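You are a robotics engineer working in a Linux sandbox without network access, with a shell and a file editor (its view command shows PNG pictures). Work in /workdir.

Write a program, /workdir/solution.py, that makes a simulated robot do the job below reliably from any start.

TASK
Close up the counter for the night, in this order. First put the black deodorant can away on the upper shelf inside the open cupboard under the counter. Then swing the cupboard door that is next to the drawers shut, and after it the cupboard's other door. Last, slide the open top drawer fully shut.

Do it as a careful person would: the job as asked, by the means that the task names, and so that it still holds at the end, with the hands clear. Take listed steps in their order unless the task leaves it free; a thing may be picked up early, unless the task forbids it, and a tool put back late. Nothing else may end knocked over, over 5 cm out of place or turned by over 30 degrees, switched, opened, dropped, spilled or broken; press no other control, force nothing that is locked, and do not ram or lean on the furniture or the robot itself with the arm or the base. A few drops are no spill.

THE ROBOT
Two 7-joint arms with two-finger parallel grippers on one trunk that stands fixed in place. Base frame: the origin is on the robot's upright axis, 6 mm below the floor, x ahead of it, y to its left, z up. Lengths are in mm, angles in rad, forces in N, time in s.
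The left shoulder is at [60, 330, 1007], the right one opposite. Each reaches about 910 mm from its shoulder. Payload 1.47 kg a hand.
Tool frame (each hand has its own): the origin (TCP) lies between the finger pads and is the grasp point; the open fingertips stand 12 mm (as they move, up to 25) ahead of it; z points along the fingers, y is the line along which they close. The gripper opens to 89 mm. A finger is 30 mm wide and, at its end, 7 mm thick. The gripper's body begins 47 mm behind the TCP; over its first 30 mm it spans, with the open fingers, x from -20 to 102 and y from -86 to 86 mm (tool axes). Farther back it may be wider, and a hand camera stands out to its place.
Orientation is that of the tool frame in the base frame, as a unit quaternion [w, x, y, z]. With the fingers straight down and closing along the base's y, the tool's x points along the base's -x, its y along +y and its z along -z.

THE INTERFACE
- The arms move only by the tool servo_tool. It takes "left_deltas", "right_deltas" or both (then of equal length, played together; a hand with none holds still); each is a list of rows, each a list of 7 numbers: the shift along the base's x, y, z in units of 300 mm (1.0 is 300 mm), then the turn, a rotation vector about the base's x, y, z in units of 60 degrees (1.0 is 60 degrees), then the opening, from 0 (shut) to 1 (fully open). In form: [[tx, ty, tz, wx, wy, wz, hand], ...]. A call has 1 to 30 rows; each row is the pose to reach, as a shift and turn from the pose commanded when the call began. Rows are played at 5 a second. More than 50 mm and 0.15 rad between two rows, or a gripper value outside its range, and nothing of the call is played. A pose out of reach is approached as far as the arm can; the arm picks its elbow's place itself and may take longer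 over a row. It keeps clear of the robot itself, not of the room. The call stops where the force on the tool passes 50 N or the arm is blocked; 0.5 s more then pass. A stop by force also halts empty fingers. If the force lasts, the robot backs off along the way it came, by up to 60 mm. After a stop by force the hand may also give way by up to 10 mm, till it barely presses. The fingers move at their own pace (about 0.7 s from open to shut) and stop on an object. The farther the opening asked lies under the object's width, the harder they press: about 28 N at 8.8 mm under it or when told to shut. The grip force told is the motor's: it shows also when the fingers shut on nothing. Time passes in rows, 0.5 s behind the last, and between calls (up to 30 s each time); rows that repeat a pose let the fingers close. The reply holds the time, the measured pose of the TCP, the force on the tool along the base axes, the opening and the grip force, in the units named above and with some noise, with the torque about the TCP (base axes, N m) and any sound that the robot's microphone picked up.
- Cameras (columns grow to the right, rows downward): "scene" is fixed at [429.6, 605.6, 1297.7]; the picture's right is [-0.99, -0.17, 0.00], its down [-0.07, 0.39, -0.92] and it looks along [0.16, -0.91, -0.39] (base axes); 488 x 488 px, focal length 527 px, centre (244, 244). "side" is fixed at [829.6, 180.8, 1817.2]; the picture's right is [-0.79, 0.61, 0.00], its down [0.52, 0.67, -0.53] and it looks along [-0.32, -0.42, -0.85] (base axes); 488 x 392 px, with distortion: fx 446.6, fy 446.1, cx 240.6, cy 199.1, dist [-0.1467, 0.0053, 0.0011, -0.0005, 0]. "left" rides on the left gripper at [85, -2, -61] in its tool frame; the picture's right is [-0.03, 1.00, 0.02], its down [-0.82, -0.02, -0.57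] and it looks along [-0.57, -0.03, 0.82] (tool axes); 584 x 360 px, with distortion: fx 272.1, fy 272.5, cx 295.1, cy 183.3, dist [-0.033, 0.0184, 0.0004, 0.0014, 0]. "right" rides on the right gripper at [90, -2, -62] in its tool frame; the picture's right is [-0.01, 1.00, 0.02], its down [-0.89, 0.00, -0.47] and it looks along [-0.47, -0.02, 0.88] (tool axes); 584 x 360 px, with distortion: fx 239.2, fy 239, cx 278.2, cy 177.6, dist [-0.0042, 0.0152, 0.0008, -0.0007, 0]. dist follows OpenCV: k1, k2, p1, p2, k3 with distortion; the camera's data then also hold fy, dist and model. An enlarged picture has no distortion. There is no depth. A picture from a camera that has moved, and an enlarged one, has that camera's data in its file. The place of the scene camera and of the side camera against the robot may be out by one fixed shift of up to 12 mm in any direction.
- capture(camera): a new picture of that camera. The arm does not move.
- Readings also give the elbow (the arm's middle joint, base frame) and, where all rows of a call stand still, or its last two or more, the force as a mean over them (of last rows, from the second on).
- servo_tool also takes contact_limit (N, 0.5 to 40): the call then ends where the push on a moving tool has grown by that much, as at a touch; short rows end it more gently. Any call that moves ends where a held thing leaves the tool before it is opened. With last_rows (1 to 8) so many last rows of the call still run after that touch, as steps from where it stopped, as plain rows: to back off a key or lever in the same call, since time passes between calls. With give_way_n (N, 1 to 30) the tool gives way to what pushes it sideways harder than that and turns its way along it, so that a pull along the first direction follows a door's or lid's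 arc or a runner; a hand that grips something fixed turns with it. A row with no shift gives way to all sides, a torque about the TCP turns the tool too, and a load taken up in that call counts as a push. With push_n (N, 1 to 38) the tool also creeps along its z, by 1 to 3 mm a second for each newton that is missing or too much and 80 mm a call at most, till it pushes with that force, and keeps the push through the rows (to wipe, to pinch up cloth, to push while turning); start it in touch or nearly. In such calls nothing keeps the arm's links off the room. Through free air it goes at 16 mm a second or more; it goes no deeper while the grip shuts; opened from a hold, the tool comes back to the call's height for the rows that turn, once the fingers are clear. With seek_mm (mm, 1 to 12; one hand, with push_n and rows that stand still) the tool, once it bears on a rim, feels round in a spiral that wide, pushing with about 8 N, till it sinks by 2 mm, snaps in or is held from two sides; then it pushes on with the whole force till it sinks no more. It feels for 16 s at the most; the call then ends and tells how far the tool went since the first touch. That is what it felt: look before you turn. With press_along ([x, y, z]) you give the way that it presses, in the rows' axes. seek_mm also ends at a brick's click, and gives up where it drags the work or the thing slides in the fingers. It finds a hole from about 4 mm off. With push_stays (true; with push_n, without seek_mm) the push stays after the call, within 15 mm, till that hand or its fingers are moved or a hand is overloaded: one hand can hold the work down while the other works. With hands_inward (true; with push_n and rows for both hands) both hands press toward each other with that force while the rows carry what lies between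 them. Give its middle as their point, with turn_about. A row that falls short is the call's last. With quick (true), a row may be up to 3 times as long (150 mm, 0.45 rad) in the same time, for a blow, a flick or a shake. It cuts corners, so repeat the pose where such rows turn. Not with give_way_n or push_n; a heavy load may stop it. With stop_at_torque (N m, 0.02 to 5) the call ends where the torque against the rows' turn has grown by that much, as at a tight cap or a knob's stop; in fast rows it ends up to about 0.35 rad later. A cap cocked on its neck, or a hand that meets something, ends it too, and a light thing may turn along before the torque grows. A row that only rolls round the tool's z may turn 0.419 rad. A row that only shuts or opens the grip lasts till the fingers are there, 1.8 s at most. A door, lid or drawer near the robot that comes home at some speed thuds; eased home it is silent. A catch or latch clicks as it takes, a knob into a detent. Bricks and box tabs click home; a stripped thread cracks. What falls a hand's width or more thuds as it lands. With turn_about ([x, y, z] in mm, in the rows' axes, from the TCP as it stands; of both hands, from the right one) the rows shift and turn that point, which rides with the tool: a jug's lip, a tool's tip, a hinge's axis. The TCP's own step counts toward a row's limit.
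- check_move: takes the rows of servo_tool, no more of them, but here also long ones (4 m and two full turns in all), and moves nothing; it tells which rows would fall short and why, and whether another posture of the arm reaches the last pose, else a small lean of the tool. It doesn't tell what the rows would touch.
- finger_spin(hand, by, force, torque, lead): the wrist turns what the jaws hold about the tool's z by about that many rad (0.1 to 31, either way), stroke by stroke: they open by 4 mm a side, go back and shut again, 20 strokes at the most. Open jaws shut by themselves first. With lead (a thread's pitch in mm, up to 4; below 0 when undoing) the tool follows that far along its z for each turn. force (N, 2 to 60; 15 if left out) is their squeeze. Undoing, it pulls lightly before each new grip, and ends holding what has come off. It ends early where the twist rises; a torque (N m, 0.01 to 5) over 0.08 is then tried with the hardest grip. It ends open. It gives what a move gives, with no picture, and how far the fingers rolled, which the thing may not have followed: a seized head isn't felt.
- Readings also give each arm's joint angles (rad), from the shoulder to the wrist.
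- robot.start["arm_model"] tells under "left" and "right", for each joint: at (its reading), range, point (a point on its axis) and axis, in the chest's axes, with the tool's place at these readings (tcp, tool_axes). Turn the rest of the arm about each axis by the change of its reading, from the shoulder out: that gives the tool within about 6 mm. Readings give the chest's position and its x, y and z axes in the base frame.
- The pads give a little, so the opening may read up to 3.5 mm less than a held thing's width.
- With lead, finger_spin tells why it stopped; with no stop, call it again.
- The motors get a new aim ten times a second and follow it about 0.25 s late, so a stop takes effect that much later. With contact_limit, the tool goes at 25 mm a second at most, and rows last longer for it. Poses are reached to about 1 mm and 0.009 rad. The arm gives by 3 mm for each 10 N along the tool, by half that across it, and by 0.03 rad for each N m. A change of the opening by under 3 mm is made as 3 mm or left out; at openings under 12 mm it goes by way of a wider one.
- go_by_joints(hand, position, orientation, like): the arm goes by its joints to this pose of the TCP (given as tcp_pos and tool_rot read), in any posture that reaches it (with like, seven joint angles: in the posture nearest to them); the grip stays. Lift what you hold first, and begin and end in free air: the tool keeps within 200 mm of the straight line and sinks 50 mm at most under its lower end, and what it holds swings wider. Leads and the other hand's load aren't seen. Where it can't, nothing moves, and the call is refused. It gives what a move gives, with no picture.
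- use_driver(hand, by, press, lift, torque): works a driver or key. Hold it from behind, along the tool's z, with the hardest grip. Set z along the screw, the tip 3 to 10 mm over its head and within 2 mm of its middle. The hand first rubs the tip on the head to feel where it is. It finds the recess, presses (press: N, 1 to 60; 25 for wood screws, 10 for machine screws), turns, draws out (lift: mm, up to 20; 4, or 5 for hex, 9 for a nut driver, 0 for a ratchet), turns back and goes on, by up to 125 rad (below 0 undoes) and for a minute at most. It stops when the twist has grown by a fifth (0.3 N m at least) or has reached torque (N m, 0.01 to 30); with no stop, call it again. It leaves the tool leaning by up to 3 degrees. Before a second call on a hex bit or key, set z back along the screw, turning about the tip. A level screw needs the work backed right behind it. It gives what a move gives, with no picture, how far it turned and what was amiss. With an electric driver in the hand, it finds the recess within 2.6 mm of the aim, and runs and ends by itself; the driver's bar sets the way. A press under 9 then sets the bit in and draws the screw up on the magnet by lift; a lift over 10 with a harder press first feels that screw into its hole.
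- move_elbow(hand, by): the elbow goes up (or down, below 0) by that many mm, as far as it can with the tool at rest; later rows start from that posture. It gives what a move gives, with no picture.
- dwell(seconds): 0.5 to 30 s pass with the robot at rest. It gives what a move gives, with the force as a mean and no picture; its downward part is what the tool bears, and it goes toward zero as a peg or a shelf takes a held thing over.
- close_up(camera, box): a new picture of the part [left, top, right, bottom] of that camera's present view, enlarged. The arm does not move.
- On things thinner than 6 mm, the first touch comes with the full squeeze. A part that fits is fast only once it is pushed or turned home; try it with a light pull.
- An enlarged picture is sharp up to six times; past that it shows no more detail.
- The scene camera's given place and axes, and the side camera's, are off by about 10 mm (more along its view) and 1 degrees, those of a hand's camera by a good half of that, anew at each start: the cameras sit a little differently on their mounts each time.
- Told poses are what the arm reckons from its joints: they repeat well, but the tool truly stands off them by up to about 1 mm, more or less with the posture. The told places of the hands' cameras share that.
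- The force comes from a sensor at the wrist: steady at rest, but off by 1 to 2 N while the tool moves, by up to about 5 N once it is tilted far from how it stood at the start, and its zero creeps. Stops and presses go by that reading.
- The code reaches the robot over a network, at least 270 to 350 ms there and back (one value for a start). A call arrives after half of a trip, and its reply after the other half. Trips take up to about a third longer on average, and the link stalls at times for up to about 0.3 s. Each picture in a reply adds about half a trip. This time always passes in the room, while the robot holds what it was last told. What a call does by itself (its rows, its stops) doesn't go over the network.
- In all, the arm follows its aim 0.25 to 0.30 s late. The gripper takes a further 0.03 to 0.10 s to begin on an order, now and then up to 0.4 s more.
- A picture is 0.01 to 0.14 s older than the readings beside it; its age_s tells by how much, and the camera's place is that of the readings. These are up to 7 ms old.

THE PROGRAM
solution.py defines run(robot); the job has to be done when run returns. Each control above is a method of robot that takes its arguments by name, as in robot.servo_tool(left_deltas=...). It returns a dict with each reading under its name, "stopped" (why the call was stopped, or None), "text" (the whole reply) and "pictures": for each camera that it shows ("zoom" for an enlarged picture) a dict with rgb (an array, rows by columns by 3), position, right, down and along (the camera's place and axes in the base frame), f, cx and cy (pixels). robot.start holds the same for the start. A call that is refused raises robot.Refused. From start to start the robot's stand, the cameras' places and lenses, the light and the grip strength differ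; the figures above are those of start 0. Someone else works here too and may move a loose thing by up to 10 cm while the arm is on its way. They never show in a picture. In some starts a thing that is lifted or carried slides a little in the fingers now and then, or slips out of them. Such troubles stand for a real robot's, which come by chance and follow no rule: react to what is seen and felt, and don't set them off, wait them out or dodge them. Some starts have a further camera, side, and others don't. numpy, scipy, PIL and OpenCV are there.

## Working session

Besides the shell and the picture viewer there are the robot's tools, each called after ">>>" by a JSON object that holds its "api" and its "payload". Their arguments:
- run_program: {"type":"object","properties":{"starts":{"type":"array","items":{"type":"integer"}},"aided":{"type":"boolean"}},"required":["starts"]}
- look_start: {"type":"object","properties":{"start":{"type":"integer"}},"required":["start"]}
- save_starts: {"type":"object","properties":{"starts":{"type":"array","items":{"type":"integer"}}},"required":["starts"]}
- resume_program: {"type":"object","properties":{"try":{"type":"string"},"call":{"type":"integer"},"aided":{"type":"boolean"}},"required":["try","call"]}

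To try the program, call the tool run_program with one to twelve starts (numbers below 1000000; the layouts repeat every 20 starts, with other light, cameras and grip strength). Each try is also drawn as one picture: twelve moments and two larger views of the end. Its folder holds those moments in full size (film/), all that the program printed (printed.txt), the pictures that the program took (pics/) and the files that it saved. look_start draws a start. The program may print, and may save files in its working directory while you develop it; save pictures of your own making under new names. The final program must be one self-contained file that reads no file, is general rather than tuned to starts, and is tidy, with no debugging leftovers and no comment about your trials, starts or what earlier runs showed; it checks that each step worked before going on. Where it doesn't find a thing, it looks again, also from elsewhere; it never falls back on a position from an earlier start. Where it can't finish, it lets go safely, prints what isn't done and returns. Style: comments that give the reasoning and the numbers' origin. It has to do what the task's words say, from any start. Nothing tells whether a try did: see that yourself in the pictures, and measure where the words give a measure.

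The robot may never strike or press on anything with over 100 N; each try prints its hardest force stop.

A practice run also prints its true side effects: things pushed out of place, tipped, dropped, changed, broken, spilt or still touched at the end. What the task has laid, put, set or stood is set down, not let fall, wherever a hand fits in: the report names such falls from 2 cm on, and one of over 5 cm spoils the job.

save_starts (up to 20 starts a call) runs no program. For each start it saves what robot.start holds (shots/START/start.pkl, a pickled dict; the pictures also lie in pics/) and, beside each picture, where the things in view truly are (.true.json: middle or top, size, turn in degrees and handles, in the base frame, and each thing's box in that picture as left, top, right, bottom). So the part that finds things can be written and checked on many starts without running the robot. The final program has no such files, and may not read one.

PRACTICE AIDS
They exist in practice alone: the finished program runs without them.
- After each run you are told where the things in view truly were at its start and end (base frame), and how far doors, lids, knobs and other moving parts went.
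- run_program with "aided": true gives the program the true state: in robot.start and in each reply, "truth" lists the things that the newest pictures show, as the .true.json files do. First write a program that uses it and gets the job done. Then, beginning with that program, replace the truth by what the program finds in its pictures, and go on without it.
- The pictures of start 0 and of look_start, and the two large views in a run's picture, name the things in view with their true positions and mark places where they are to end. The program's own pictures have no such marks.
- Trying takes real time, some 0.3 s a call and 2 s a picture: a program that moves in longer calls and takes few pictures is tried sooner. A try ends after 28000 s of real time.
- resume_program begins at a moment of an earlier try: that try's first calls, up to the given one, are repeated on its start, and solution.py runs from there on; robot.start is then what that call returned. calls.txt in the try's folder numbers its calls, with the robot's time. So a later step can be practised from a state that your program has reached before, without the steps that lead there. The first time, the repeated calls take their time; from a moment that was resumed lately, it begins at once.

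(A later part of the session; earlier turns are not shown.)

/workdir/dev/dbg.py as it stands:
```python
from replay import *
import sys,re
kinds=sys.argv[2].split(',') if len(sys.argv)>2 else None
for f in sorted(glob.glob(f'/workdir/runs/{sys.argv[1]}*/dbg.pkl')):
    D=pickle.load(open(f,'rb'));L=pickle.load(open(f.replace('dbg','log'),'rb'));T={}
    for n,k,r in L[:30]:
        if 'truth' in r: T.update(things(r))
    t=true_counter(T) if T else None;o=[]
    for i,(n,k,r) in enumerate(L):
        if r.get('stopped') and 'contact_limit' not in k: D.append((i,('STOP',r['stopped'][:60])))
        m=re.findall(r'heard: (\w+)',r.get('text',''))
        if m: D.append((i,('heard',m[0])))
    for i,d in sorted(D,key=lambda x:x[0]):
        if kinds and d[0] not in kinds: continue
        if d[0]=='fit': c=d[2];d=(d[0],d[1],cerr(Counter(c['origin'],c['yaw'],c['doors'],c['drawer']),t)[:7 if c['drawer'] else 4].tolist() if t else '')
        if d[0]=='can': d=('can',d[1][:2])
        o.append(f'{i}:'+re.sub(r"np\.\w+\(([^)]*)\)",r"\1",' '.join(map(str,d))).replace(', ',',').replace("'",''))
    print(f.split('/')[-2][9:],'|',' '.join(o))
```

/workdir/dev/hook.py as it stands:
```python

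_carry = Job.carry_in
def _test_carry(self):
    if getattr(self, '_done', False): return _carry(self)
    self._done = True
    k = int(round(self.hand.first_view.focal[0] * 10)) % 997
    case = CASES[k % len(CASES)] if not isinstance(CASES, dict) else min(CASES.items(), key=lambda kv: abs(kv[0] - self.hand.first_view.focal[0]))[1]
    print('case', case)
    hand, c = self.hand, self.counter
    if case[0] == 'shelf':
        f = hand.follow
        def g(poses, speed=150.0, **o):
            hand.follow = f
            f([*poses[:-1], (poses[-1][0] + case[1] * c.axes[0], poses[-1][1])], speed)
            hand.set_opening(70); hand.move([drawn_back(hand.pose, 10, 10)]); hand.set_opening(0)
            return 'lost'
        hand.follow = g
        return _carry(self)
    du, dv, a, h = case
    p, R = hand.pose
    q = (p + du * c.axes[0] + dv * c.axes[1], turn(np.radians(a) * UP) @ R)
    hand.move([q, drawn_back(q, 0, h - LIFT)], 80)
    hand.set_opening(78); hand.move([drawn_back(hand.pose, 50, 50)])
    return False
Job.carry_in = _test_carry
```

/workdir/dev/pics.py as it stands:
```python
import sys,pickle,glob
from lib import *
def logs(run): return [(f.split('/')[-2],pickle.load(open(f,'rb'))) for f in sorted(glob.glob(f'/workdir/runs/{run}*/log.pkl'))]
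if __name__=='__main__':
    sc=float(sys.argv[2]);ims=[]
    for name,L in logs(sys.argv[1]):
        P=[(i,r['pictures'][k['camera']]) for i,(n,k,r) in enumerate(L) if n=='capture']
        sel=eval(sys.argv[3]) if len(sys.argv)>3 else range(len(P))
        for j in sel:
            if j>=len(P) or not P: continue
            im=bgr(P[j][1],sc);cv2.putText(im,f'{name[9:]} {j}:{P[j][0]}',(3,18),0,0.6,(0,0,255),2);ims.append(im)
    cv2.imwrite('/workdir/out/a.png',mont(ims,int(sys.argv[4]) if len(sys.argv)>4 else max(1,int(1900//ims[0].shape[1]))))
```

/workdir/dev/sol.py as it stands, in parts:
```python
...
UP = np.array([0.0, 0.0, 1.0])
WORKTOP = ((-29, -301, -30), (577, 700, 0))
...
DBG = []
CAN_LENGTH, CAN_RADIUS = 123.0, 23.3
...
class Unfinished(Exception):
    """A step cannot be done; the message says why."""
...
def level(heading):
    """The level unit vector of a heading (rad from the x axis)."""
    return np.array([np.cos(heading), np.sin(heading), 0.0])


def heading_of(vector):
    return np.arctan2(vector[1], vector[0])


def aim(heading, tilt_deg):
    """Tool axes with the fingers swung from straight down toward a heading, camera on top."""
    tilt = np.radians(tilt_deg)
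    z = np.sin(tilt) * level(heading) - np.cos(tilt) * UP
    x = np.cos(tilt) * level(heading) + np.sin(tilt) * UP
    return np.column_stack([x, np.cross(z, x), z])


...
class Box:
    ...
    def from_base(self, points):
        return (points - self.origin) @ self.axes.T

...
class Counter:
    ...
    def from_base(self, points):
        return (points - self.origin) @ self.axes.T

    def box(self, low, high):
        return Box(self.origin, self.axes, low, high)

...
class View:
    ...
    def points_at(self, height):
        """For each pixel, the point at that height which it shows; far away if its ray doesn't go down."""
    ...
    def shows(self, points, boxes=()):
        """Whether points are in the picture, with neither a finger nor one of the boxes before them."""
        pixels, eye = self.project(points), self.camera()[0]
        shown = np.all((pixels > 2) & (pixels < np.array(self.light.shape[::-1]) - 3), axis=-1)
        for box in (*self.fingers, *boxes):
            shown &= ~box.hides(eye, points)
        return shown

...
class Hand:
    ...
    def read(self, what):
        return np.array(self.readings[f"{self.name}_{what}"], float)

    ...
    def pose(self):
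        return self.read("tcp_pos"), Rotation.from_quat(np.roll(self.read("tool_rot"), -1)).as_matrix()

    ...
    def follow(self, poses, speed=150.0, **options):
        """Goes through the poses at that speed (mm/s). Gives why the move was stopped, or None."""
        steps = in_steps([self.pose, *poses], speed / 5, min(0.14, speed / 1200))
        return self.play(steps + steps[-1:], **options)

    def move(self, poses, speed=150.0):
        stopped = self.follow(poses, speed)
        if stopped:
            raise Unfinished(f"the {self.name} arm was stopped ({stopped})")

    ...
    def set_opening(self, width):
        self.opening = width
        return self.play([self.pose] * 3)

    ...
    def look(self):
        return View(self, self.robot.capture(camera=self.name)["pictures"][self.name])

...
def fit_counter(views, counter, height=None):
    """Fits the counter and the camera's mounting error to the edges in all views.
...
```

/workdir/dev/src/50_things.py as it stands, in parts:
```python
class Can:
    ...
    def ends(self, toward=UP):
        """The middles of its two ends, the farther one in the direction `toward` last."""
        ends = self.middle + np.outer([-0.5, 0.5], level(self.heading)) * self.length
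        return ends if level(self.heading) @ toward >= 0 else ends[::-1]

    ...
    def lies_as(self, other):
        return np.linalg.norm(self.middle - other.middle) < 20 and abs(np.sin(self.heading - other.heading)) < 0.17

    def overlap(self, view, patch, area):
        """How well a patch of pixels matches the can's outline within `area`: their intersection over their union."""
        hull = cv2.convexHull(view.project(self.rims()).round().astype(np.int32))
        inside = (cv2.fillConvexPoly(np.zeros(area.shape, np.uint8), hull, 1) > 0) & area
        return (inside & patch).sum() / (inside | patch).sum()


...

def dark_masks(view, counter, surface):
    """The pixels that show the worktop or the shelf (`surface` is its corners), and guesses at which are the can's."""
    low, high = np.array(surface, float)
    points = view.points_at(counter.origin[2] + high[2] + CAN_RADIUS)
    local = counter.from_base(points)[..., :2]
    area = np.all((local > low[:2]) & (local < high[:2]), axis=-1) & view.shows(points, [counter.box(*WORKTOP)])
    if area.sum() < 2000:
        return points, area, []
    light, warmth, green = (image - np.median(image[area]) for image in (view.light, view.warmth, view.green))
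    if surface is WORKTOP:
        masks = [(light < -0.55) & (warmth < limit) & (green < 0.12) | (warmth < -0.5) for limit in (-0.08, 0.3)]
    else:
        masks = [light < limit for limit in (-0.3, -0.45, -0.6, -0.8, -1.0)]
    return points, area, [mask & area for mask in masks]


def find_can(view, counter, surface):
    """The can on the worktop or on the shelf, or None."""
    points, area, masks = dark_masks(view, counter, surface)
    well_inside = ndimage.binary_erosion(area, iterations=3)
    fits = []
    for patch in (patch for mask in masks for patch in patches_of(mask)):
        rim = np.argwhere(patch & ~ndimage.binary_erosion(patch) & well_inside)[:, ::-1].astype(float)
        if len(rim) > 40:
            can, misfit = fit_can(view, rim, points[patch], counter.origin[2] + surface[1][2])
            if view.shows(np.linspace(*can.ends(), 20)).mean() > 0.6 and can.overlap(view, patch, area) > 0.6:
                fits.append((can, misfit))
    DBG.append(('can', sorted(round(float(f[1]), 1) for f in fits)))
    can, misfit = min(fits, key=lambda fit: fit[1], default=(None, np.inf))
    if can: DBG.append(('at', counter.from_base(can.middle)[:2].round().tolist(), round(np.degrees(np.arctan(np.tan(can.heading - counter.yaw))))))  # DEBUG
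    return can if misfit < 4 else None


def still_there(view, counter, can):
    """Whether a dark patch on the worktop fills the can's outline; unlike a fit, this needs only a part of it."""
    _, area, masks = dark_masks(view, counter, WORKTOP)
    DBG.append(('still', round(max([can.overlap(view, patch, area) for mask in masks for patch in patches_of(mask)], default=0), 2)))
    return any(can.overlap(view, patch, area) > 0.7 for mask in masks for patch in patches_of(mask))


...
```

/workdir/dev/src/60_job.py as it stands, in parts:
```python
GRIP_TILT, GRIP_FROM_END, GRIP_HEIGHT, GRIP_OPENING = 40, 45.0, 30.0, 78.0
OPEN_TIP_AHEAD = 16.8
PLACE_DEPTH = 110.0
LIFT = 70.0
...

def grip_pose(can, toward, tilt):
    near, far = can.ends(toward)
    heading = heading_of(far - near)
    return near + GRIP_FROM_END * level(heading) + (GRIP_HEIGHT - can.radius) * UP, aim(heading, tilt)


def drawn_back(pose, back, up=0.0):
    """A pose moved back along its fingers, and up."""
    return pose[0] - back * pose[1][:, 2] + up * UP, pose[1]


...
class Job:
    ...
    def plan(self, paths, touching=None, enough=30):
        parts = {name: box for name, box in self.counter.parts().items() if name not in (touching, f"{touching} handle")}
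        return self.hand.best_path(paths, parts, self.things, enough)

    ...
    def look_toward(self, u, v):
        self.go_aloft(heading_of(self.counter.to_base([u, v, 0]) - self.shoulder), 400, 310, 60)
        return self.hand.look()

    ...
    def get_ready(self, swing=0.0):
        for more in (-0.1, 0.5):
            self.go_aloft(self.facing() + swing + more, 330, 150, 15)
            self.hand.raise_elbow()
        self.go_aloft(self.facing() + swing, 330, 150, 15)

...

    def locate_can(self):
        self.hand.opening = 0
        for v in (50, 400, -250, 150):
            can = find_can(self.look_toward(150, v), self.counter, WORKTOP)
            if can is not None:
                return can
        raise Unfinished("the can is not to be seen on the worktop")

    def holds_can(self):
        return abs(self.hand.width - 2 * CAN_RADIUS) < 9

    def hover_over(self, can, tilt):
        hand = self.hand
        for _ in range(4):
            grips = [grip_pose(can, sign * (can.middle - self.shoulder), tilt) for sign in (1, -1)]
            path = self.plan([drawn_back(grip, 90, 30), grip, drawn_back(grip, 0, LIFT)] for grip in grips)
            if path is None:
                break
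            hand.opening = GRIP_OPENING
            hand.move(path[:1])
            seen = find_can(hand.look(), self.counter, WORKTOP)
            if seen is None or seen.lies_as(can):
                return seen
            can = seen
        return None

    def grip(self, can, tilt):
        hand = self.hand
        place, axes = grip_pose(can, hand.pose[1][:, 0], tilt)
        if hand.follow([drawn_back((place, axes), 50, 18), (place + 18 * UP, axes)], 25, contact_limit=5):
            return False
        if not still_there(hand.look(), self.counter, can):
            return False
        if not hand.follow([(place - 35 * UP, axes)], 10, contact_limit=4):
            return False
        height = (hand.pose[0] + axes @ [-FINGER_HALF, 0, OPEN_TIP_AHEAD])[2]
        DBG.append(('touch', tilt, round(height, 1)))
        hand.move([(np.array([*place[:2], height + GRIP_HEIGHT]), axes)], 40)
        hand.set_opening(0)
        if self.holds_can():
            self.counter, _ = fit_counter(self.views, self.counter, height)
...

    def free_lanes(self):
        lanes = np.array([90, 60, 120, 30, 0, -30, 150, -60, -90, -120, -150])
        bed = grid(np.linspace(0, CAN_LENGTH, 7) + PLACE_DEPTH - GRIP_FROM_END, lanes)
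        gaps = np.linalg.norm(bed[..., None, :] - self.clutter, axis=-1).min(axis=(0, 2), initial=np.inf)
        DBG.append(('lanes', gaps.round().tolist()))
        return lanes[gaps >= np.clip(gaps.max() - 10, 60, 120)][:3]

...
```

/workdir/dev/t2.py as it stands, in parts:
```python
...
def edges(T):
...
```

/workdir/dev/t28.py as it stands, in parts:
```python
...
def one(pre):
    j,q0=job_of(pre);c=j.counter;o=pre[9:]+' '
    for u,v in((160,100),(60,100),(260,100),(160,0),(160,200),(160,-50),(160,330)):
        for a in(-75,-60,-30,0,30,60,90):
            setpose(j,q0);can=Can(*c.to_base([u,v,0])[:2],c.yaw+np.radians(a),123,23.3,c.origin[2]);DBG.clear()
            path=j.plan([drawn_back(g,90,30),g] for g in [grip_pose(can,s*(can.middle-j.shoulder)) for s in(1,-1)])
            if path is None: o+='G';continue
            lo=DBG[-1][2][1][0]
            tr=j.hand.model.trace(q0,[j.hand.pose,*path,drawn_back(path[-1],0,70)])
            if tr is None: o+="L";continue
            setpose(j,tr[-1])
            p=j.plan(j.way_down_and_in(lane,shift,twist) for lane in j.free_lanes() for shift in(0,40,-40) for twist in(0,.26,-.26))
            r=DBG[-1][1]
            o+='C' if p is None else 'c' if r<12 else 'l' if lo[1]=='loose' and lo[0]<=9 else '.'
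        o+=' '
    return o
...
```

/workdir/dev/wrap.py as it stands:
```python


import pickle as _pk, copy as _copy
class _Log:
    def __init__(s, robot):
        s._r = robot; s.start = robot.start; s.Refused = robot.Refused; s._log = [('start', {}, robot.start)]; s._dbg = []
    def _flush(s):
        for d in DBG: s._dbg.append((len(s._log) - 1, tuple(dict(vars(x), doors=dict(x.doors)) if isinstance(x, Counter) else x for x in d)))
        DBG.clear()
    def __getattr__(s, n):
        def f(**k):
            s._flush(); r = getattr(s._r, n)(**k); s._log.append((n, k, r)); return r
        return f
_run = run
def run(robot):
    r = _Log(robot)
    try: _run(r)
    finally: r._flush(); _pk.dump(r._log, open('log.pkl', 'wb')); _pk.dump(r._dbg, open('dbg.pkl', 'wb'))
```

>>> {"api": "run_program", "payload": {"starts": [75,77,82,76,78,81], "aided": true}}

```text
start 75: the program ran to its end; ended at 168 s after 83 calls; force stops 0; side effects: none; picture: runs/013_start75/film.png
truly, at the start (base frame, mm): deodorant can middle [691.0, -24.0, 916.0], turned 86.0 degrees; left stock cupboard door middle [401.0, 184.0, 505.0], turned to 90.0 degrees (shut 0.0, open 108.0); right stock cupboard door middle [362.0, -398.0, 505.0], turned to 92.3 degrees (shut 0.0, open 108.0); top drawer unit drawer middle [621.0, 381.0, 774.0], slid to 150.0 (shut 0.0, open 475.0); lid middle [726.0, 404.0, 1123.0], turned -104.0 degrees
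truly, at the end (base frame, mm): deodorant can middle [687.0, -81.0, 917.0], turned 142.0 degrees; left stock cupboard door middle [401.0, 184.0, 505.0], turned to 90.0 degrees (shut 0.0, open 108.0); right stock cupboard door middle [362.0, -398.0, 505.0], turned to 92.3 degrees (shut 0.0, open 108.0); top drawer unit drawer middle [621.0, 381.0, 774.0], slid to 150.0 (shut 0.0, open 475.0); lid middle [726.0, 404.0, 1123.0], turned -104.0 degrees
truly, parts that move: left stock cupboard door turns from 0 (shut) to 108 (open) degrees: 90 at the start, 90 to 90 on the way, 90 at the end; right stock cupboard door turns from 0 (shut) to 108 (open) degrees: 92.3 at the start, 92.3 to 92.3 on the way, 92.3 at the end; top drawer unit drawer slides from 0 (shut) to 475 (open) mm: 150 at the start, 150 to 150 on the way, 150 at the end
case (0, -60, 55, 3)
Stopped: the can did not stay in the fingers. Not done: put the can on the upper shelf; shut the door next to the drawers; shut the other door; shut the top drawer.

start 77: the program ran to its end; ended at 161 s after 79 calls; force stops 0; side effects: none; picture: runs/013_start77/film.png
truly, at the start (base frame, mm): deodorant can middle [668.0, -110.0, 925.0], turned 95.0 degrees; left stock cupboard door middle [346.0, 51.0, 512.0], turned to 90.0 degrees (shut 0.0, open 108.0); right stock cupboard door middle [399.0, -524.0, 512.0], turned to 90.0 degrees (shut 0.0, open 108.0); top drawer unit drawer middle [505.0, 277.0, 782.0], slid to 179.0 (shut 0.0, open 475.0); lid middle [634.0, 319.0, 1130.0], turned -95.0 degrees
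truly, at the end (base frame, mm): deodorant can middle [695.0, -72.0, 925.0], turned 46.0 degrees; left stock cupboard door middle [346.0, 51.0, 512.0], turned to 90.0 degrees (shut 0.0, open 108.0); right stock cupboard door middle [399.0, -524.0, 512.0], turned to 90.0 degrees (shut 0.0, open 108.0); top drawer unit drawer middle [505.0, 277.0, 782.0], slid to 179.0 (shut 0.0, open 475.0); drink can middle [590.0, 428.0, 959.0], turned -127.0 degrees; orange juice bottle middle [634.0, 319.0, 1017.0], turned -95.0 degrees; deodorant cap middle [730.0, -106.0, 925.0], turned 46.0 degrees; measuring jug middle [715.0, -438.0, 973.0], turned -118.0 degrees
truly, parts that move: left stock cupboard door turns from 0 (shut) to 108 (open) degrees: 90 at the start, 90 to 90 on the way, 90 at the end; right stock cupboard door turns from 0 (shut) to 108 (open) degrees: 90 at the start, 90 to 90 on the way, 90 at the end; top drawer unit drawer slides from 0 (shut) to 475 (open) mm: 179 at the start, 179 to 179 on the way, 179 at the end
case (30, 40, -50, 3)
Stopped: the can did not stay in the fingers. Not done: put the can on the upper shelf; shut the door next to the drawers; shut the other door; shut the top drawer.

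start 82: the program ran to its end; ended at 262 s after 109 calls; force stops 0; side effects: deodorant was dropped, not set down; deodorant can was let fall 5 cm into its place; picture: runs/013_start82/film.png
truly, at the start (base frame, mm): deodorant can middle [665.0, -17.0, 933.0], turned 94.0 degrees; left stock cupboard door middle [351.0, 133.0, 520.0], turned to 83.0 degrees (shut 0.0, open 108.0); right stock cupboard door middle [386.0, -431.0, 520.0], turned to 92.2 degrees (shut 0.0, open 108.0); top drawer unit drawer middle [541.0, 375.0, 790.0], slid to 150.0 (shut 0.0, open 475.0); lid middle [642.0, 412.0, 1138.0], turned -96.0 degrees; orange juice bottle middle [642.0, 412.0, 1026.0], turned -96.0 degrees; deodorant cap middle [713.0, -14.0, 933.0], turned 94.0 degrees
truly, at the end (base frame, mm): deodorant can middle [631.0, -26.0, 553.0], turned -86.0 degrees; left stock cupboard door middle [514.0, 22.0, 520.0], turned to -0.0 degrees (shut 0.0, open 108.0); right stock cupboard door middle [534.0, -275.0, 520.0], turned to -0.0 degrees (shut 0.0, open 108.0); top drawer unit drawer middle [690.0, 385.0, 790.0], slid to -0.0 (shut 0.0, open 475.0); lid middle [642.0, 412.0, 1138.0], turned -96.0 degrees; orange juice bottle middle [642.0, 412.0, 1026.0], turned -96.0 degrees; drink can middle [597.0, 505.0, 965.0], turned -49.0 degrees
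truly, parts that move: left stock cupboard door turns from 0 (shut) to 108 (open) degrees: 83 at the start, -0 to 83 on the way, -0 at the end; right stock cupboard door turns from 0 (shut) to 108 (open) degrees: 92.2 at the start, -0 to 92.2 on the way, -0 at the end; top drawer unit drawer slides from 0 (shut) to 475 (open) mm: 150 at the start, 0 to 150 on the way, -0 at the end; second drawer unit drawer slides from 0 (shut) to 475 (open) mm: -0 at the start, -0 to -0 on the way, -0 at the end; third drawer unit drawer slides from 0 (shut) to 475 (open) mm: 0 at the start, 0 to 0 on the way, 0 at the end
case (0, 0, 0, 70)
Done: the can is on the upper shelf, and both doors and the drawer are shut.

start 76: the program ran to its end; ended at 310 s after 137 calls; force stops 0; side effects: none; picture: runs/013_start76/film.png
truly, at the start (base frame, mm): deodorant can middle [693.0, -182.0, 916.0], turned 89.0 degrees; left stock cupboard door middle [393.0, 12.0, 504.0], turned to 90.0 degrees (shut 0.0, open 108.0); right stock cupboard door middle [384.0, -556.0, 504.0], turned to 86.3 degrees (shut 0.0, open 108.0); top drawer unit drawer middle [604.0, 220.0, 774.0], slid to 150.0 (shut 0.0, open 475.0); measuring jug middle [741.0, -494.0, 965.0], turned -46.0 degrees; lid middle [708.0, 248.0, 1122.0], turned -101.0 degrees; orange juice bottle middle [708.0, 248.0, 1009.0], turned -101.0 degrees
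truly, at the end (base frame, mm): deodorant can middle [656.0, -163.0, 536.0], turned 89.0 degrees; left stock cupboard door middle [548.0, -130.0, 504.0], turned to -0.0 degrees (shut 0.0, open 108.0); right stock cupboard door middle [543.0, -428.0, 504.0], turned to -0.0 degrees (shut 0.0, open 108.0); top drawer unit drawer middle [754.0, 217.0, 774.0], slid to -0.0 (shut 0.0, open 475.0); lid middle [708.0, 248.0, 1122.0], turned -101.0 degrees
truly, parts that move: left stock cupboard door turns from 0 (shut) to 108 (open) degrees: 90 at the start, -0 to 90 on the way, -0 at the end; right stock cupboard door turns from 0 (shut) to 108 (open) degrees: 86.3 at the start, -0 to 86.3 on the way, -0 at the end; top drawer unit drawer slides from 0 (shut) to 475 (open) mm: 150 at the start, -0 to 150 on the way, -0 at the end; second drawer unit drawer slides from 0 (shut) to 475 (open) mm: -0 at the start, -0 to -0 on the way, -0 at the end; third drawer unit drawer slides from 0 (shut) to 475 (open) mm: 0 at the start, 0 to 0 on the way, 0 at the end
case (-60, -70, 25, 40)
Done: the can is on the upper shelf, and both doors and the drawer are shut.

start 78: the program ran to its end; ended at 237 s after 98 calls; force stops 0; side effects: none; picture: runs/013_start78/film.png
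truly, at the start (base frame, mm): deodorant can middle [705.0, -185.0, 915.0], turned 89.0 degrees; left stock cupboard door middle [403.0, 9.0, 502.0], turned to 90.0 degrees (shut 0.0, open 108.0); right stock cupboard door middle [393.0, -584.0, 502.0], turned to 96.0 degrees (shut 0.0, open 108.0); top drawer unit drawer middle [603.0, 217.0, 772.0], slid to 160.2 (shut 0.0, open 475.0)
truly, at the end (base frame, mm): deodorant can middle [634.0, -207.0, 535.0], turned 93.0 degrees; left stock cupboard door middle [558.0, -134.0, 502.0], turned to -0.0 degrees (shut 0.0, open 108.0); right stock cupboard door middle [553.0, -431.0, 502.0], turned to -0.0 degrees (shut 0.0, open 108.0); top drawer unit drawer middle [764.0, 214.0, 772.0], slid to -0.0 (shut 0.0, open 475.0); lid middle [717.0, 245.0, 1120.0], turned -101.0 degrees
truly, parts that move: left stock cupboard door turns from 0 (shut) to 108 (open) degrees: 90 at the start, -0 to 90 on the way, -0 at the end; right stock cupboard door turns from 0 (shut) to 108 (open) degrees: 96 at the start, -0 to 96 on the way, -0 at the end; top drawer unit drawer slides from 0 (shut) to 475 (open) mm: 160.2 at the start, -0 to 160.2 on the way, -0 at the end; second drawer unit drawer slides from 0 (shut) to 475 (open) mm: -0 at the start, -0 to -0 on the way, -0 at the end; third drawer unit drawer slides from 0 (shut) to 475 (open) mm: 0 at the start, 0 to 0 on the way, 0 at the end
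case ('shelf', 0)
Done: the can is on the upper shelf, and both doors and the drawer are shut.

start 81: the program ran to its end; ended at 232 s after 98 calls; force stops 0; side effects: none; picture: runs/013_start81/film.png
truly, at the start (base frame, mm): deodorant can middle [689.0, -84.0, 916.0], turned 96.0 degrees; left stock cupboard door middle [369.0, 64.0, 504.0], turned to 87.2 degrees (shut 0.0, open 108.0); right stock cupboard door middle [430.0, -495.0, 504.0], turned to 86.8 degrees (shut 0.0, open 108.0); top drawer unit drawer middle [551.0, 303.0, 774.0], slid to 150.0 (shut 0.0, open 475.0); lid middle [651.0, 344.0, 1122.0], turned -94.0 degrees; orange juice bottle middle [651.0, 344.0, 1010.0], turned -94.0 degrees; deodorant cap middle [735.0, -79.0, 916.0], turned 96.0 degrees
truly, at the end (base frame, mm): deodorant can middle [627.0, -92.0, 536.0], turned 98.0 degrees; left stock cupboard door middle [539.0, -51.0, 504.0], turned to -0.0 degrees (shut 0.0, open 108.0); right stock cupboard door middle [571.0, -347.0, 504.0], turned to -0.0 degrees (shut 0.0, open 108.0); top drawer unit drawer middle [700.0, 319.0, 774.0], slid to -0.0 (shut 0.0, open 475.0); lid middle [651.0, 344.0, 1122.0], turned -94.0 degrees; drink can middle [600.0, 431.0, 949.0], turned -105.0 degrees; orange juice bottle middle [651.0, 344.0, 1010.0], turned -94.0 degrees
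truly, parts that move: left stock cupboard door turns from 0 (shut) to 108 (open) degrees: 87.2 at the start, -0 to 87.2 on the way, -0 at the end; right stock cupboard door turns from 0 (shut) to 108 (open) degrees: 86.8 at the start, 0 to 86.8 on the way, -0 at the end; top drawer unit drawer slides from 0 (shut) to 475 (open) mm: 150 at the start, -0 to 150 on the way, -0 at the end; second drawer unit drawer slides from 0 (shut) to 475 (open) mm: -0 at the start, -0 to -0 on the way, -0 at the end; third drawer unit drawer slides from 0 (shut) to 475 (open) mm: 0 at the start, 0 to 0 on the way, 0 at the end
case ('shelf', -50)
Done: the can is on the upper shelf, and both doors and the drawer are shut.
```

```bash
cd /workdir/dev; python dbg.py "013_start7[567]" can,at,path,still,touch | sed 's/^\(..\).* 39:/\1 /' | cut -c1-900; python pics.py "013_start7[567]" 0.6 "[9,10,11,12]" 4
```

```text
75 at [160.0,99.0] 0 41:still 0.89 42:touch 40 893.1 50:can [1.1,2.1] 50:at [157.0,47.0] 55 55:path 0 None 57:can [1.1,2.2] 57:at [157.0,47.0] 55 62:path 0 None 64:can [1.1,2.3] 64:at [157.0,47.0] 56 69:path 0 None 71:can [1.1,2.1] 71:at [157.0,47.0] 56 76:path 0 None 78:can [1.2,2.2] 78:at [157.0,47.0] 56 83:path 0 None
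76 | 0:path 87 (0,((87,head),0.08)) 19:path 79 (0,((79,self),0.1)) 28:can [2.2,2.3] 28:at [168.0,100.0] 1 33:path 54 (0,((54,worktop),0.16)) 35:can [0.5,1.2] 35:at [163.0,100.0] 0 37:still 0.91 38:touch 40 894.3 46:can [] 48:can [1.7,2.0] 48:at [60.0,715.0] 0 53:path 0 None 55:can [] 57:can [1.9,1.9] 57:at [60.0,717.0] 0 62:path 0 None 64:can [] 66:can [1.9,2.0] 66:at [58.0,718.0] 0 71:path 0 None 73:can [] 75:can [1.7,2.0] 75:at [112.0,44.0] 23 80:path 46 (0,((54,worktop),0.26)) 82:can [1.2,7.1] 82:at [108.0,44.0] 23 84:still 0.95 85:touch 40 893.6 88:path 19 (23,((30,worktop),0.34)) 95:can [1.0,1.4] 95:at [126.0,121.0] 1 100:path 20 (1,((20,worktop),0.22)) 114:path 20 (0,((20,worktop),0.21)) 128:path 20 (0,((20,worktop),0.14))
77 | 0:path 92 (0,((92,head),0.12)) 19:path 89 (0,((89,self),0.1)) 28:can [1.6,2.9] 28:at [168.0,99.0] 1 33:path 54 (0,((54,worktop),0.11)) 35:can [0.7,1.0] 35:at [164.0,100.0] 0 37:still 0.95 38:touch 40 902.2 46:can [1.2,2.8] 46:at [191.0,130.0] -50 51:path 0 None 53:can [1.3,2.9] 53:at [190.0,130.0] -50 58:path 0 None 60:can [1.2,2.9] 60:at [190.0,130.0] -49 65:path 0 None 67:can [1.3,2.7] 67:at [190.0,130.0] -50 72:path 0 None 74:can [1.2,2.8] 74:at [191.0,130.0] -50 79:path 0 None
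```

View /workdir/out/a.png

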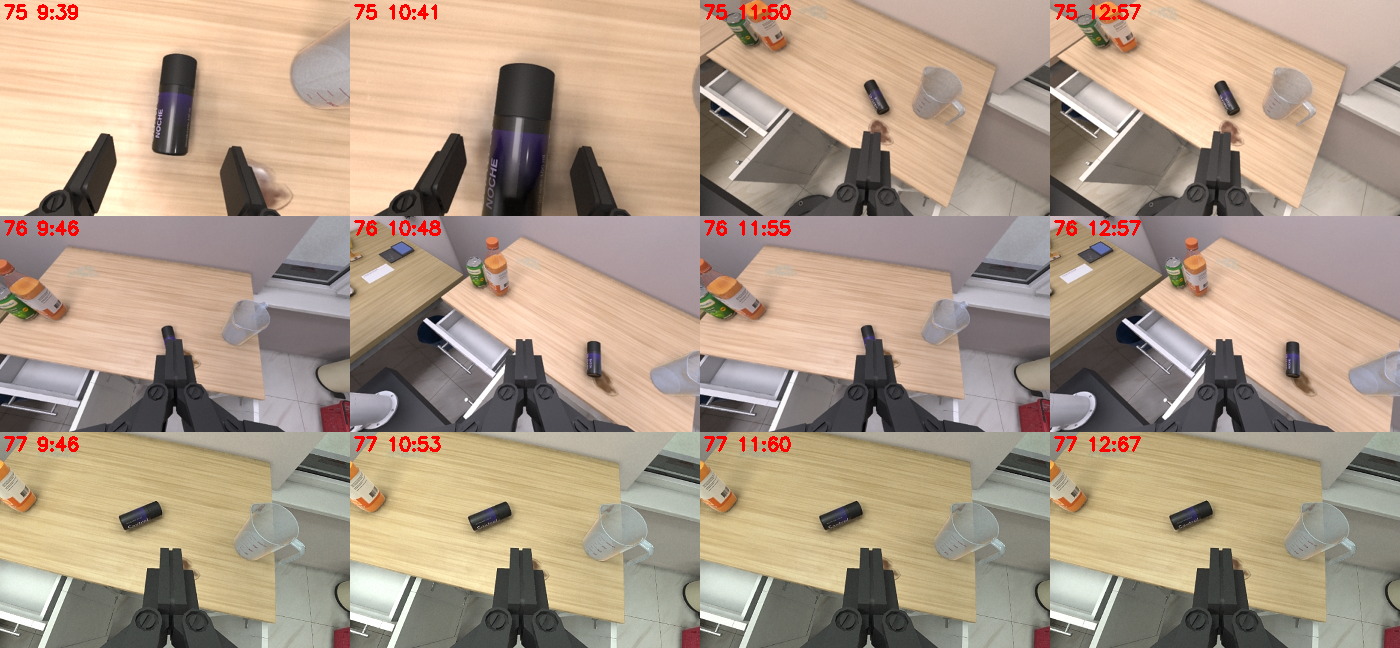

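```bash
cd /workdir/dev; python - <<'E'
p='src/60_job.py';s=open(p).read()
a=s.index("def grip_pose(");b=s.index("def drawn_back")
s=s[:a]+'''def grip_pose(can, heading):
    near, far = can.ends(level(heading))
    place = near + (far - near) * GRIP_FROM_END / can.length + (GRIP_HEIGHT - can.radius) * UP
    return place, aim(heading, GRIP_TILT)


'''+s[b:]
a=s.index("    def locate_can(");b=s.index("    def free_lanes")
s=s[:a]+'''    def locate_can(self):
        self.hand.opening = GRIP_OPENING
        for v in (50, 400, -250, 200):
            can = find_can(self.look_toward(150, v), self.counter, WORKTOP)
            if can is not None:
                return can
        raise Unfinished("the can is not to be seen on the worktop")

    def holds_can(self):
        return abs(self.hand.width - 2 * CAN_RADIUS) < 9

    def hover_over(self, can):
        hand = self.hand
        for _ in range(4):
            headings = [can.heading + end + skew for end in (0, np.pi) for skew in (0, GRIP_SKEW, -GRIP_SKEW)]
            headings.sort(key=lambda heading: -np.cos(heading - self.counter.yaw))
            grips = [grip_pose(can, heading) for heading in headings]
            path = self.plan([drawn_back(grip, 90, 30), grip, drawn_back(grip, 0, LIFT)] for grip in grips)
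            if path is None:
                raise Unfinished("the can lies where the hand cannot take it")
            hand.move(path[:1])
            seen = find_can(hand.look(), self.counter, WORKTOP)
            if seen is None or seen.lies_as(can):
                return seen
            can = seen
        return None

    def grip(self, can):
        hand = self.hand
        place, axes = grip_pose(can, heading_of(hand.pose[1][:, 2]))
        if hand.follow([drawn_back((place, axes), 50, 18), (place + 18 * UP, axes)], 25, contact_limit=5):
            return False
        if not still_there(hand.look(), self.counter, can):
            return False
        if not hand.follow([(place - 35 * UP, axes)], 10, contact_limit=4):
            return False
        height = hand.pose[0][2] - TOUCH_HEIGHT
        hand.move([(np.array([*place[:2], height + GRIP_HEIGHT]), axes)], 40)
        hand.set_opening(0)
        if self.holds_can():
            self.counter, _ = fit_counter(self.views, self.counter, height)
            DBG.append(('fit', round(_, 2), self.counter))
        return self.holds_can()

    def pick_up(self):
        hand = self.hand
        can = self.locate_can()
        self.get_ready()
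        can = self.hover_over(can)
        if can is None:
            return False
        if not self.grip(can):
            hand.set_opening(GRIP_OPENING)
            hand.move([drawn_back(hand.pose, 60, 60)], 80)
            return False
        hand.follow([drawn_back(hand.pose, 0, LIFT)], 80)
        return self.holds_can()

'''+s[b:]
s=s.replace("OPEN_TIP_AHEAD = 16.8\n","TOUCH_HEIGHT = 22.5\nGRIP_SKEW = 0.3\n")
open(p,'w').write(s)
p='src/50_things.py';s=open(p).read()
s=s.replace("other.heading)) < 0.17","other.heading)) < 0.09")
s=s.replace('''            if view.shows(np.linspace(*can.ends(), 20)).mean() > 0.6 and can.overlap(view, patch, area) > 0.6:
                fits''','''            if (over(counter, surface, can.middle, 15) and view.shows(np.linspace(*can.ends(), 20)).mean() > 0.6
                    and can.overlap(view, patch, area) > 0.6):
                fits''')
s=s.replace('''    low, high = np.array(surface, float)
    points = view.points_at(counter.origin[2] + high[2] + CAN_RADIUS)
    local = counter.from_base(points)[..., :2]
    area = np.all((local > low[:2]) & (local < high[:2]), axis=-1) & view.shows(points, [counter.box(*WORKTOP)])
''','''    points = view.points_at(counter.origin[2] + surface[1][2] + CAN_RADIUS)
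    area = over(counter, surface, points) & view.shows(points, [counter.box(*WORKTOP)])
''')
s=s.replace('''def dark_masks(''','''def over(counter, surface, points, margin=0.0):
    """Whether points lie over the worktop or the shelf (`surface` is its corners), that far inside its edges."""
    (low, high), local = np.array(surface)[:, :2], counter.from_base(points)[..., :2]
    return np.all((local > low + margin) & (local < high - margin), axis=-1)


def dark_masks(''')
open(p,'w').write(s)
s=open('t28.py').read()
s=s.replace("path=j.plan([drawn_back(g,90,30),g] for g in [grip_pose(can,s*(can.middle-j.shoulder)) for s in(1,-1)])","path=j.plan([drawn_back(g,90,30),g,drawn_back(g,0,70)] for g in [grip_pose(can,h) for h in sorted([can.heading+e+k for e in(0,np.pi) for k in(0,.3,-.3)],key=lambda h:-np.cos(h-c.yaw))])")
open('t28.py','w').write(s)
E
time python t28.py
```

```text
76 ....... ....... G.....L ....... ....... .....l. .G..... 
78 ....... ....... G.....L ....... ....... .....l. .G..... 
79 ....... ....... G.....L ....... ....... .....l. .G..... 
80 ....... ....... GG....L .....l. .L..... ....ll. LGL.... 
81 ......l ....... GL....G ....ll. ....... lllllll LG..... 
83 ....... ....... L.....L .....l. ....... .....ll .L..... 
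75 l...... ....... GG....L .....lC .G..... lll.lCC GGGLL.G 
77 ....... ......C G.....L ....... ....... .....C. .G..... 
82 ....... ....... GG....L ......l .G..... l.....l GGGL... 
84 ....... ....... ......G ....... ....... .....l. ....... 
85 ....... ....... G.....G .....l. ....... ....ll. .G..... 
86 ....... ....... G.....L .....l. ....... .....l. .G..... 
87 ....... ....... G...... .....l. ....... ....ll. .L..... 
89 ....... ....... GL..... ....... .L..... .....C. LGL.... 
90 ....... ....... GL....l .....l. ....... ....ll. LGL.... 
91 ....... ....... G.....c .....l. ....... ll..lll .G..... 
real	0m51.927s
user	1m38.664s
sys	0m0.331s
```

```bash
cd /workdir/dev; (cat src/*.py hook.py; echo "CASES={284:(0,-60,55,3),309:(30,40,-50,3),290:(90,0,12,3),247:(-60,-70,25,40),301:(-40,-90,80,3),276:(0,-100,0,3)}"; cat wrap.py) > ../solution.py
```

```text
(no output)
```

>>> {"api": "run_program", "payload": {"starts": [75,77,82,76,78,81], "aided": true}}

```text
start 75: the program ran to its end; ended at 275 s after 112 calls; force stops 0; side effects: none; picture: runs/014_start75/film.png
truly, at the start (base frame, mm): deodorant can middle [691.0, -24.0, 916.0], turned 86.0 degrees; left stock cupboard door middle [401.0, 184.0, 505.0], turned to 90.0 degrees (shut 0.0, open 108.0); right stock cupboard door middle [362.0, -398.0, 505.0], turned to 92.3 degrees (shut 0.0, open 108.0); top drawer unit drawer middle [621.0, 381.0, 774.0], slid to 150.0 (shut 0.0, open 475.0); lid middle [726.0, 404.0, 1123.0], turned -104.0 degrees
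truly, at the end (base frame, mm): deodorant can middle [658.0, -66.0, 537.0], turned 86.0 degrees; left stock cupboard door middle [548.0, 34.0, 505.0], turned to -0.0 degrees (shut 0.0, open 108.0); right stock cupboard door middle [529.0, -263.0, 505.0], turned to -0.0 degrees (shut 0.0, open 108.0); top drawer unit drawer middle [771.0, 371.0, 774.0], slid to -0.0 (shut 0.0, open 475.0); lid middle [726.0, 404.0, 1123.0], turned -104.0 degrees
truly, parts that move: left stock cupboard door turns from 0 (shut) to 108 (open) degrees: 90 at the start, -0 to 90 on the way, -0 at the end; right stock cupboard door turns from 0 (shut) to 108 (open) degrees: 92.3 at the start, 0 to 92.3 on the way, -0 at the end; top drawer unit drawer slides from 0 (shut) to 475 (open) mm: 150 at the start, 0 to 150 on the way, -0 at the end; second drawer unit drawer slides from 0 (shut) to 475 (open) mm: -0 at the start, -0 to -0 on the way, -0 at the end; third drawer unit drawer slides from 0 (shut) to 475 (open) mm: 0 at the start, 0 to 0 on the way, 0 at the end
case (0, -60, 55, 3)
Done: the can is on the upper shelf, and both doors and the drawer are shut.

start 77: the program ran to its end; ended at 270 s after 108 calls; force stops 0; side effects: none; picture: runs/014_start77/film.png
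truly, at the start (base frame, mm): deodorant can middle [668.0, -110.0, 925.0], turned 95.0 degrees; left stock cupboard door middle [346.0, 51.0, 512.0], turned to 90.0 degrees (shut 0.0, open 108.0); right stock cupboard door middle [399.0, -524.0, 512.0], turned to 90.0 degrees (shut 0.0, open 108.0); top drawer unit drawer middle [505.0, 277.0, 782.0], slid to 179.0 (shut 0.0, open 475.0); lid middle [634.0, 319.0, 1130.0], turned -95.0 degrees
truly, at the end (base frame, mm): deodorant can middle [636.0, -122.0, 545.0], turned 95.0 degrees; left stock cupboard door middle [516.0, -74.0, 512.0], turned to -0.0 degrees (shut 0.0, open 108.0); right stock cupboard door middle [543.0, -371.0, 512.0], turned to -0.0 degrees (shut 0.0, open 108.0); top drawer unit drawer middle [683.0, 293.0, 782.0], slid to -0.0 (shut 0.0, open 475.0); lid middle [634.0, 319.0, 1130.0], turned -95.0 degrees; drink can middle [590.0, 428.0, 959.0], turned -127.0 degrees; orange juice bottle middle [634.0, 319.0, 1017.0], turned -95.0 degrees
truly, parts that move: left stock cupboard door turns from 0 (shut) to 108 (open) degrees: 90 at the start, -0 to 90 on the way, -0 at the end; right stock cupboard door turns from 0 (shut) to 108 (open) degrees: 90 at the start, -0 to 90 on the way, -0 at the end; top drawer unit drawer slides from 0 (shut) to 475 (open) mm: 179 at the start, -0 to 179 on the way, -0 at the end; second drawer unit drawer slides from 0 (shut) to 475 (open) mm: -0 at the start, -0 to -0 on the way, -0 at the end; third drawer unit drawer slides from 0 (shut) to 475 (open) mm: 0 at the start, 0 to 0 on the way, 0 at the end
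case (30, 40, -50, 3)
Done: the can is on the upper shelf, and both doors and the drawer are shut.

start 82: the program ran to its end; ended at 272 s after 109 calls; force stops 0; side effects: none; picture: runs/014_start82/film.png
truly, at the start (base frame, mm): deodorant can middle [665.0, -17.0, 933.0], turned 94.0 degrees; left stock cupboard door middle [351.0, 133.0, 520.0], turned to 83.0 degrees (shut 0.0, open 108.0); right stock cupboard door middle [386.0, -431.0, 520.0], turned to 92.2 degrees (shut 0.0, open 108.0); top drawer unit drawer middle [541.0, 375.0, 790.0], slid to 150.0 (shut 0.0, open 475.0); lid middle [642.0, 412.0, 1138.0], turned -96.0 degrees; orange juice bottle middle [642.0, 412.0, 1026.0], turned -96.0 degrees; deodorant cap middle [713.0, -14.0, 933.0], turned 94.0 degrees
truly, at the end (base frame, mm): deodorant can middle [631.0, -31.0, 553.0], turned 94.0 degrees; left stock cupboard door middle [514.0, 22.0, 520.0], turned to -0.0 degrees (shut 0.0, open 108.0); right stock cupboard door middle [534.0, -275.0, 520.0], turned to -0.0 degrees (shut 0.0, open 108.0); top drawer unit drawer middle [690.0, 385.0, 790.0], slid to -0.0 (shut 0.0, open 475.0); lid middle [642.0, 412.0, 1138.0], turned -96.0 degrees; orange juice bottle middle [642.0, 412.0, 1026.0], turned -96.0 degrees; drink can middle [597.0, 505.0, 965.0], turned -49.0 degrees
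truly, parts that move: left stock cupboard door turns from 0 (shut) to 108 (open) degrees: 83 at the start, -0 to 83 on the way, -0 at the end; right stock cupboard door turns from 0 (shut) to 108 (open) degrees: 92.2 at the start, -0 to 92.2 on the way, -0 at the end; top drawer unit drawer slides from 0 (shut) to 475 (open) mm: 150 at the start, 0 to 150 on the way, -0 at the end; second drawer unit drawer slides from 0 (shut) to 475 (open) mm: -0 at the start, -0 to -0 on the way, -0 at the end; third drawer unit drawer slides from 0 (shut) to 475 (open) mm: 0 at the start, 0 to 0 on the way, 0 at the end
case (90, 0, 12, 3)
Done: the can is on the upper shelf, and both doors and the drawer are shut.

start 76: the program ran to its end; ended at 258 s after 108 calls; force stops 0; side effects: none; picture: runs/014_start76/film.png
truly, at the start (base frame, mm): deodorant can middle [693.0, -182.0, 916.0], turned 89.0 degrees; left stock cupboard door middle [393.0, 12.0, 504.0], turned to 90.0 degrees (shut 0.0, open 108.0); right stock cupboard door middle [384.0, -556.0, 504.0], turned to 86.3 degrees (shut 0.0, open 108.0); top drawer unit drawer middle [604.0, 220.0, 774.0], slid to 150.0 (shut 0.0, open 475.0); measuring jug middle [741.0, -494.0, 965.0], turned -46.0 degrees; lid middle [708.0, 248.0, 1122.0], turned -101.0 degrees; orange juice bottle middle [708.0, 248.0, 1009.0], turned -101.0 degrees
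truly, at the end (base frame, mm): deodorant can middle [658.0, -193.0, 536.0], turned 89.0 degrees; left stock cupboard door middle [548.0, -130.0, 504.0], turned to -0.0 degrees (shut 0.0, open 108.0); right stock cupboard door middle [543.0, -428.0, 504.0], turned to -0.0 degrees (shut 0.0, open 108.0); top drawer unit drawer middle [754.0, 217.0, 774.0], slid to -0.0 (shut 0.0, open 475.0); lid middle [708.0, 248.0, 1122.0], turned -101.0 degrees
truly, parts that move: left stock cupboard door turns from 0 (shut) to 108 (open) degrees: 90 at the start, -0 to 90 on the way, -0 at the end; right stock cupboard door turns from 0 (shut) to 108 (open) degrees: 86.3 at the start, -0 to 86.3 on the way, -0 at the end; top drawer unit drawer slides from 0 (shut) to 475 (open) mm: 150 at the start, -0 to 150 on the way, -0 at the end; second drawer unit drawer slides from 0 (shut) to 475 (open) mm: -0 at the start, -0 to -0 on the way, -0 at the end; third drawer unit drawer slides from 0 (shut) to 475 (open) mm: 0 at the start, 0 to 0 on the way, 0 at the end
case (-60, -70, 25, 40)
Done: the can is on the upper shelf, and both doors and the drawer are shut.

start 78: the program ran to its end; ended at 262 s after 108 calls; force stops 0; side effects: none; picture: runs/014_start78/film.png
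truly, at the start (base frame, mm): deodorant can middle [705.0, -185.0, 915.0], turned 89.0 degrees; left stock cupboard door middle [403.0, 9.0, 502.0], turned to 90.0 degrees (shut 0.0, open 108.0); right stock cupboard door middle [393.0, -584.0, 502.0], turned to 96.0 degrees (shut 0.0, open 108.0); top drawer unit drawer middle [603.0, 217.0, 772.0], slid to 160.2 (shut 0.0, open 475.0)
truly, at the end (base frame, mm): deodorant can middle [671.0, -194.0, 535.0], turned 89.0 degrees; left stock cupboard door middle [558.0, -134.0, 502.0], turned to -0.0 degrees (shut 0.0, open 108.0); right stock cupboard door middle [553.0, -431.0, 502.0], turned to -0.0 degrees (shut 0.0, open 108.0); top drawer unit drawer middle [764.0, 214.0, 772.0], slid to -0.0 (shut 0.0, open 475.0); lid middle [717.0, 245.0, 1120.0], turned -101.0 degrees
truly, parts that move: left stock cupboard door turns from 0 (shut) to 108 (open) degrees: 90 at the start, -0 to 90 on the way, -0 at the end; right stock cupboard door turns from 0 (shut) to 108 (open) degrees: 96 at the start, -0 to 96 on the way, -0 at the end; top drawer unit drawer slides from 0 (shut) to 475 (open) mm: 160.2 at the start, -0 to 160.2 on the way, -0 at the end; second drawer unit drawer slides from 0 (shut) to 475 (open) mm: -0 at the start, -0 to -0 on the way, -0 at the end; third drawer unit drawer slides from 0 (shut) to 475 (open) mm: 0 at the start, 0 to 0 on the way, 0 at the end
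case (-40, -90, 80, 3)
Done: the can is on the upper shelf, and both doors and the drawer are shut.

start 81: the program ran to its end; ended at 258 s after 108 calls; force stops 0; side effects: none; picture: runs/014_start81/film.png
truly, at the start (base frame, mm): deodorant can middle [689.0, -84.0, 916.0], turned 96.0 degrees; left stock cupboard door middle [369.0, 64.0, 504.0], turned to 87.2 degrees (shut 0.0, open 108.0); right stock cupboard door middle [430.0, -495.0, 504.0], turned to 86.8 degrees (shut 0.0, open 108.0); top drawer unit drawer middle [551.0, 303.0, 774.0], slid to 150.0 (shut 0.0, open 475.0); lid middle [651.0, 344.0, 1122.0], turned -94.0 degrees; orange juice bottle middle [651.0, 344.0, 1010.0], turned -94.0 degrees; deodorant cap middle [735.0, -79.0, 916.0], turned 96.0 degrees
truly, at the end (base frame, mm): deodorant can middle [657.0, -102.0, 536.0], turned 96.0 degrees; left stock cupboard door middle [539.0, -51.0, 504.0], turned to -0.0 degrees (shut 0.0, open 108.0); right stock cupboard door middle [571.0, -347.0, 504.0], turned to -0.0 degrees (shut 0.0, open 108.0); top drawer unit drawer middle [700.0, 319.0, 774.0], slid to -0.0 (shut 0.0, open 475.0); lid middle [651.0, 344.0, 1122.0], turned -94.0 degrees; drink can middle [600.0, 431.0, 949.0], turned -105.0 degrees; orange juice bottle middle [651.0, 344.0, 1010.0], turned -94.0 degrees
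truly, parts that move: left stock cupboard door turns from 0 (shut) to 108 (open) degrees: 87.2 at the start, -0 to 87.2 on the way, -0 at the end; right stock cupboard door turns from 0 (shut) to 108 (open) degrees: 86.8 at the start, 0 to 86.8 on the way, -0 at the end; top drawer unit drawer slides from 0 (shut) to 475 (open) mm: 150 at the start, -0 to 150 on the way, -0 at the end; second drawer unit drawer slides from 0 (shut) to 475 (open) mm: -0 at the start, -0 to -0 on the way, -0 at the end; third drawer unit drawer slides from 0 (shut) to 475 (open) mm: 0 at the start, 0 to 0 on the way, 0 at the end
case (0, -100, 0, 3)
Done: the can is on the upper shelf, and both doors and the drawer are shut.
```

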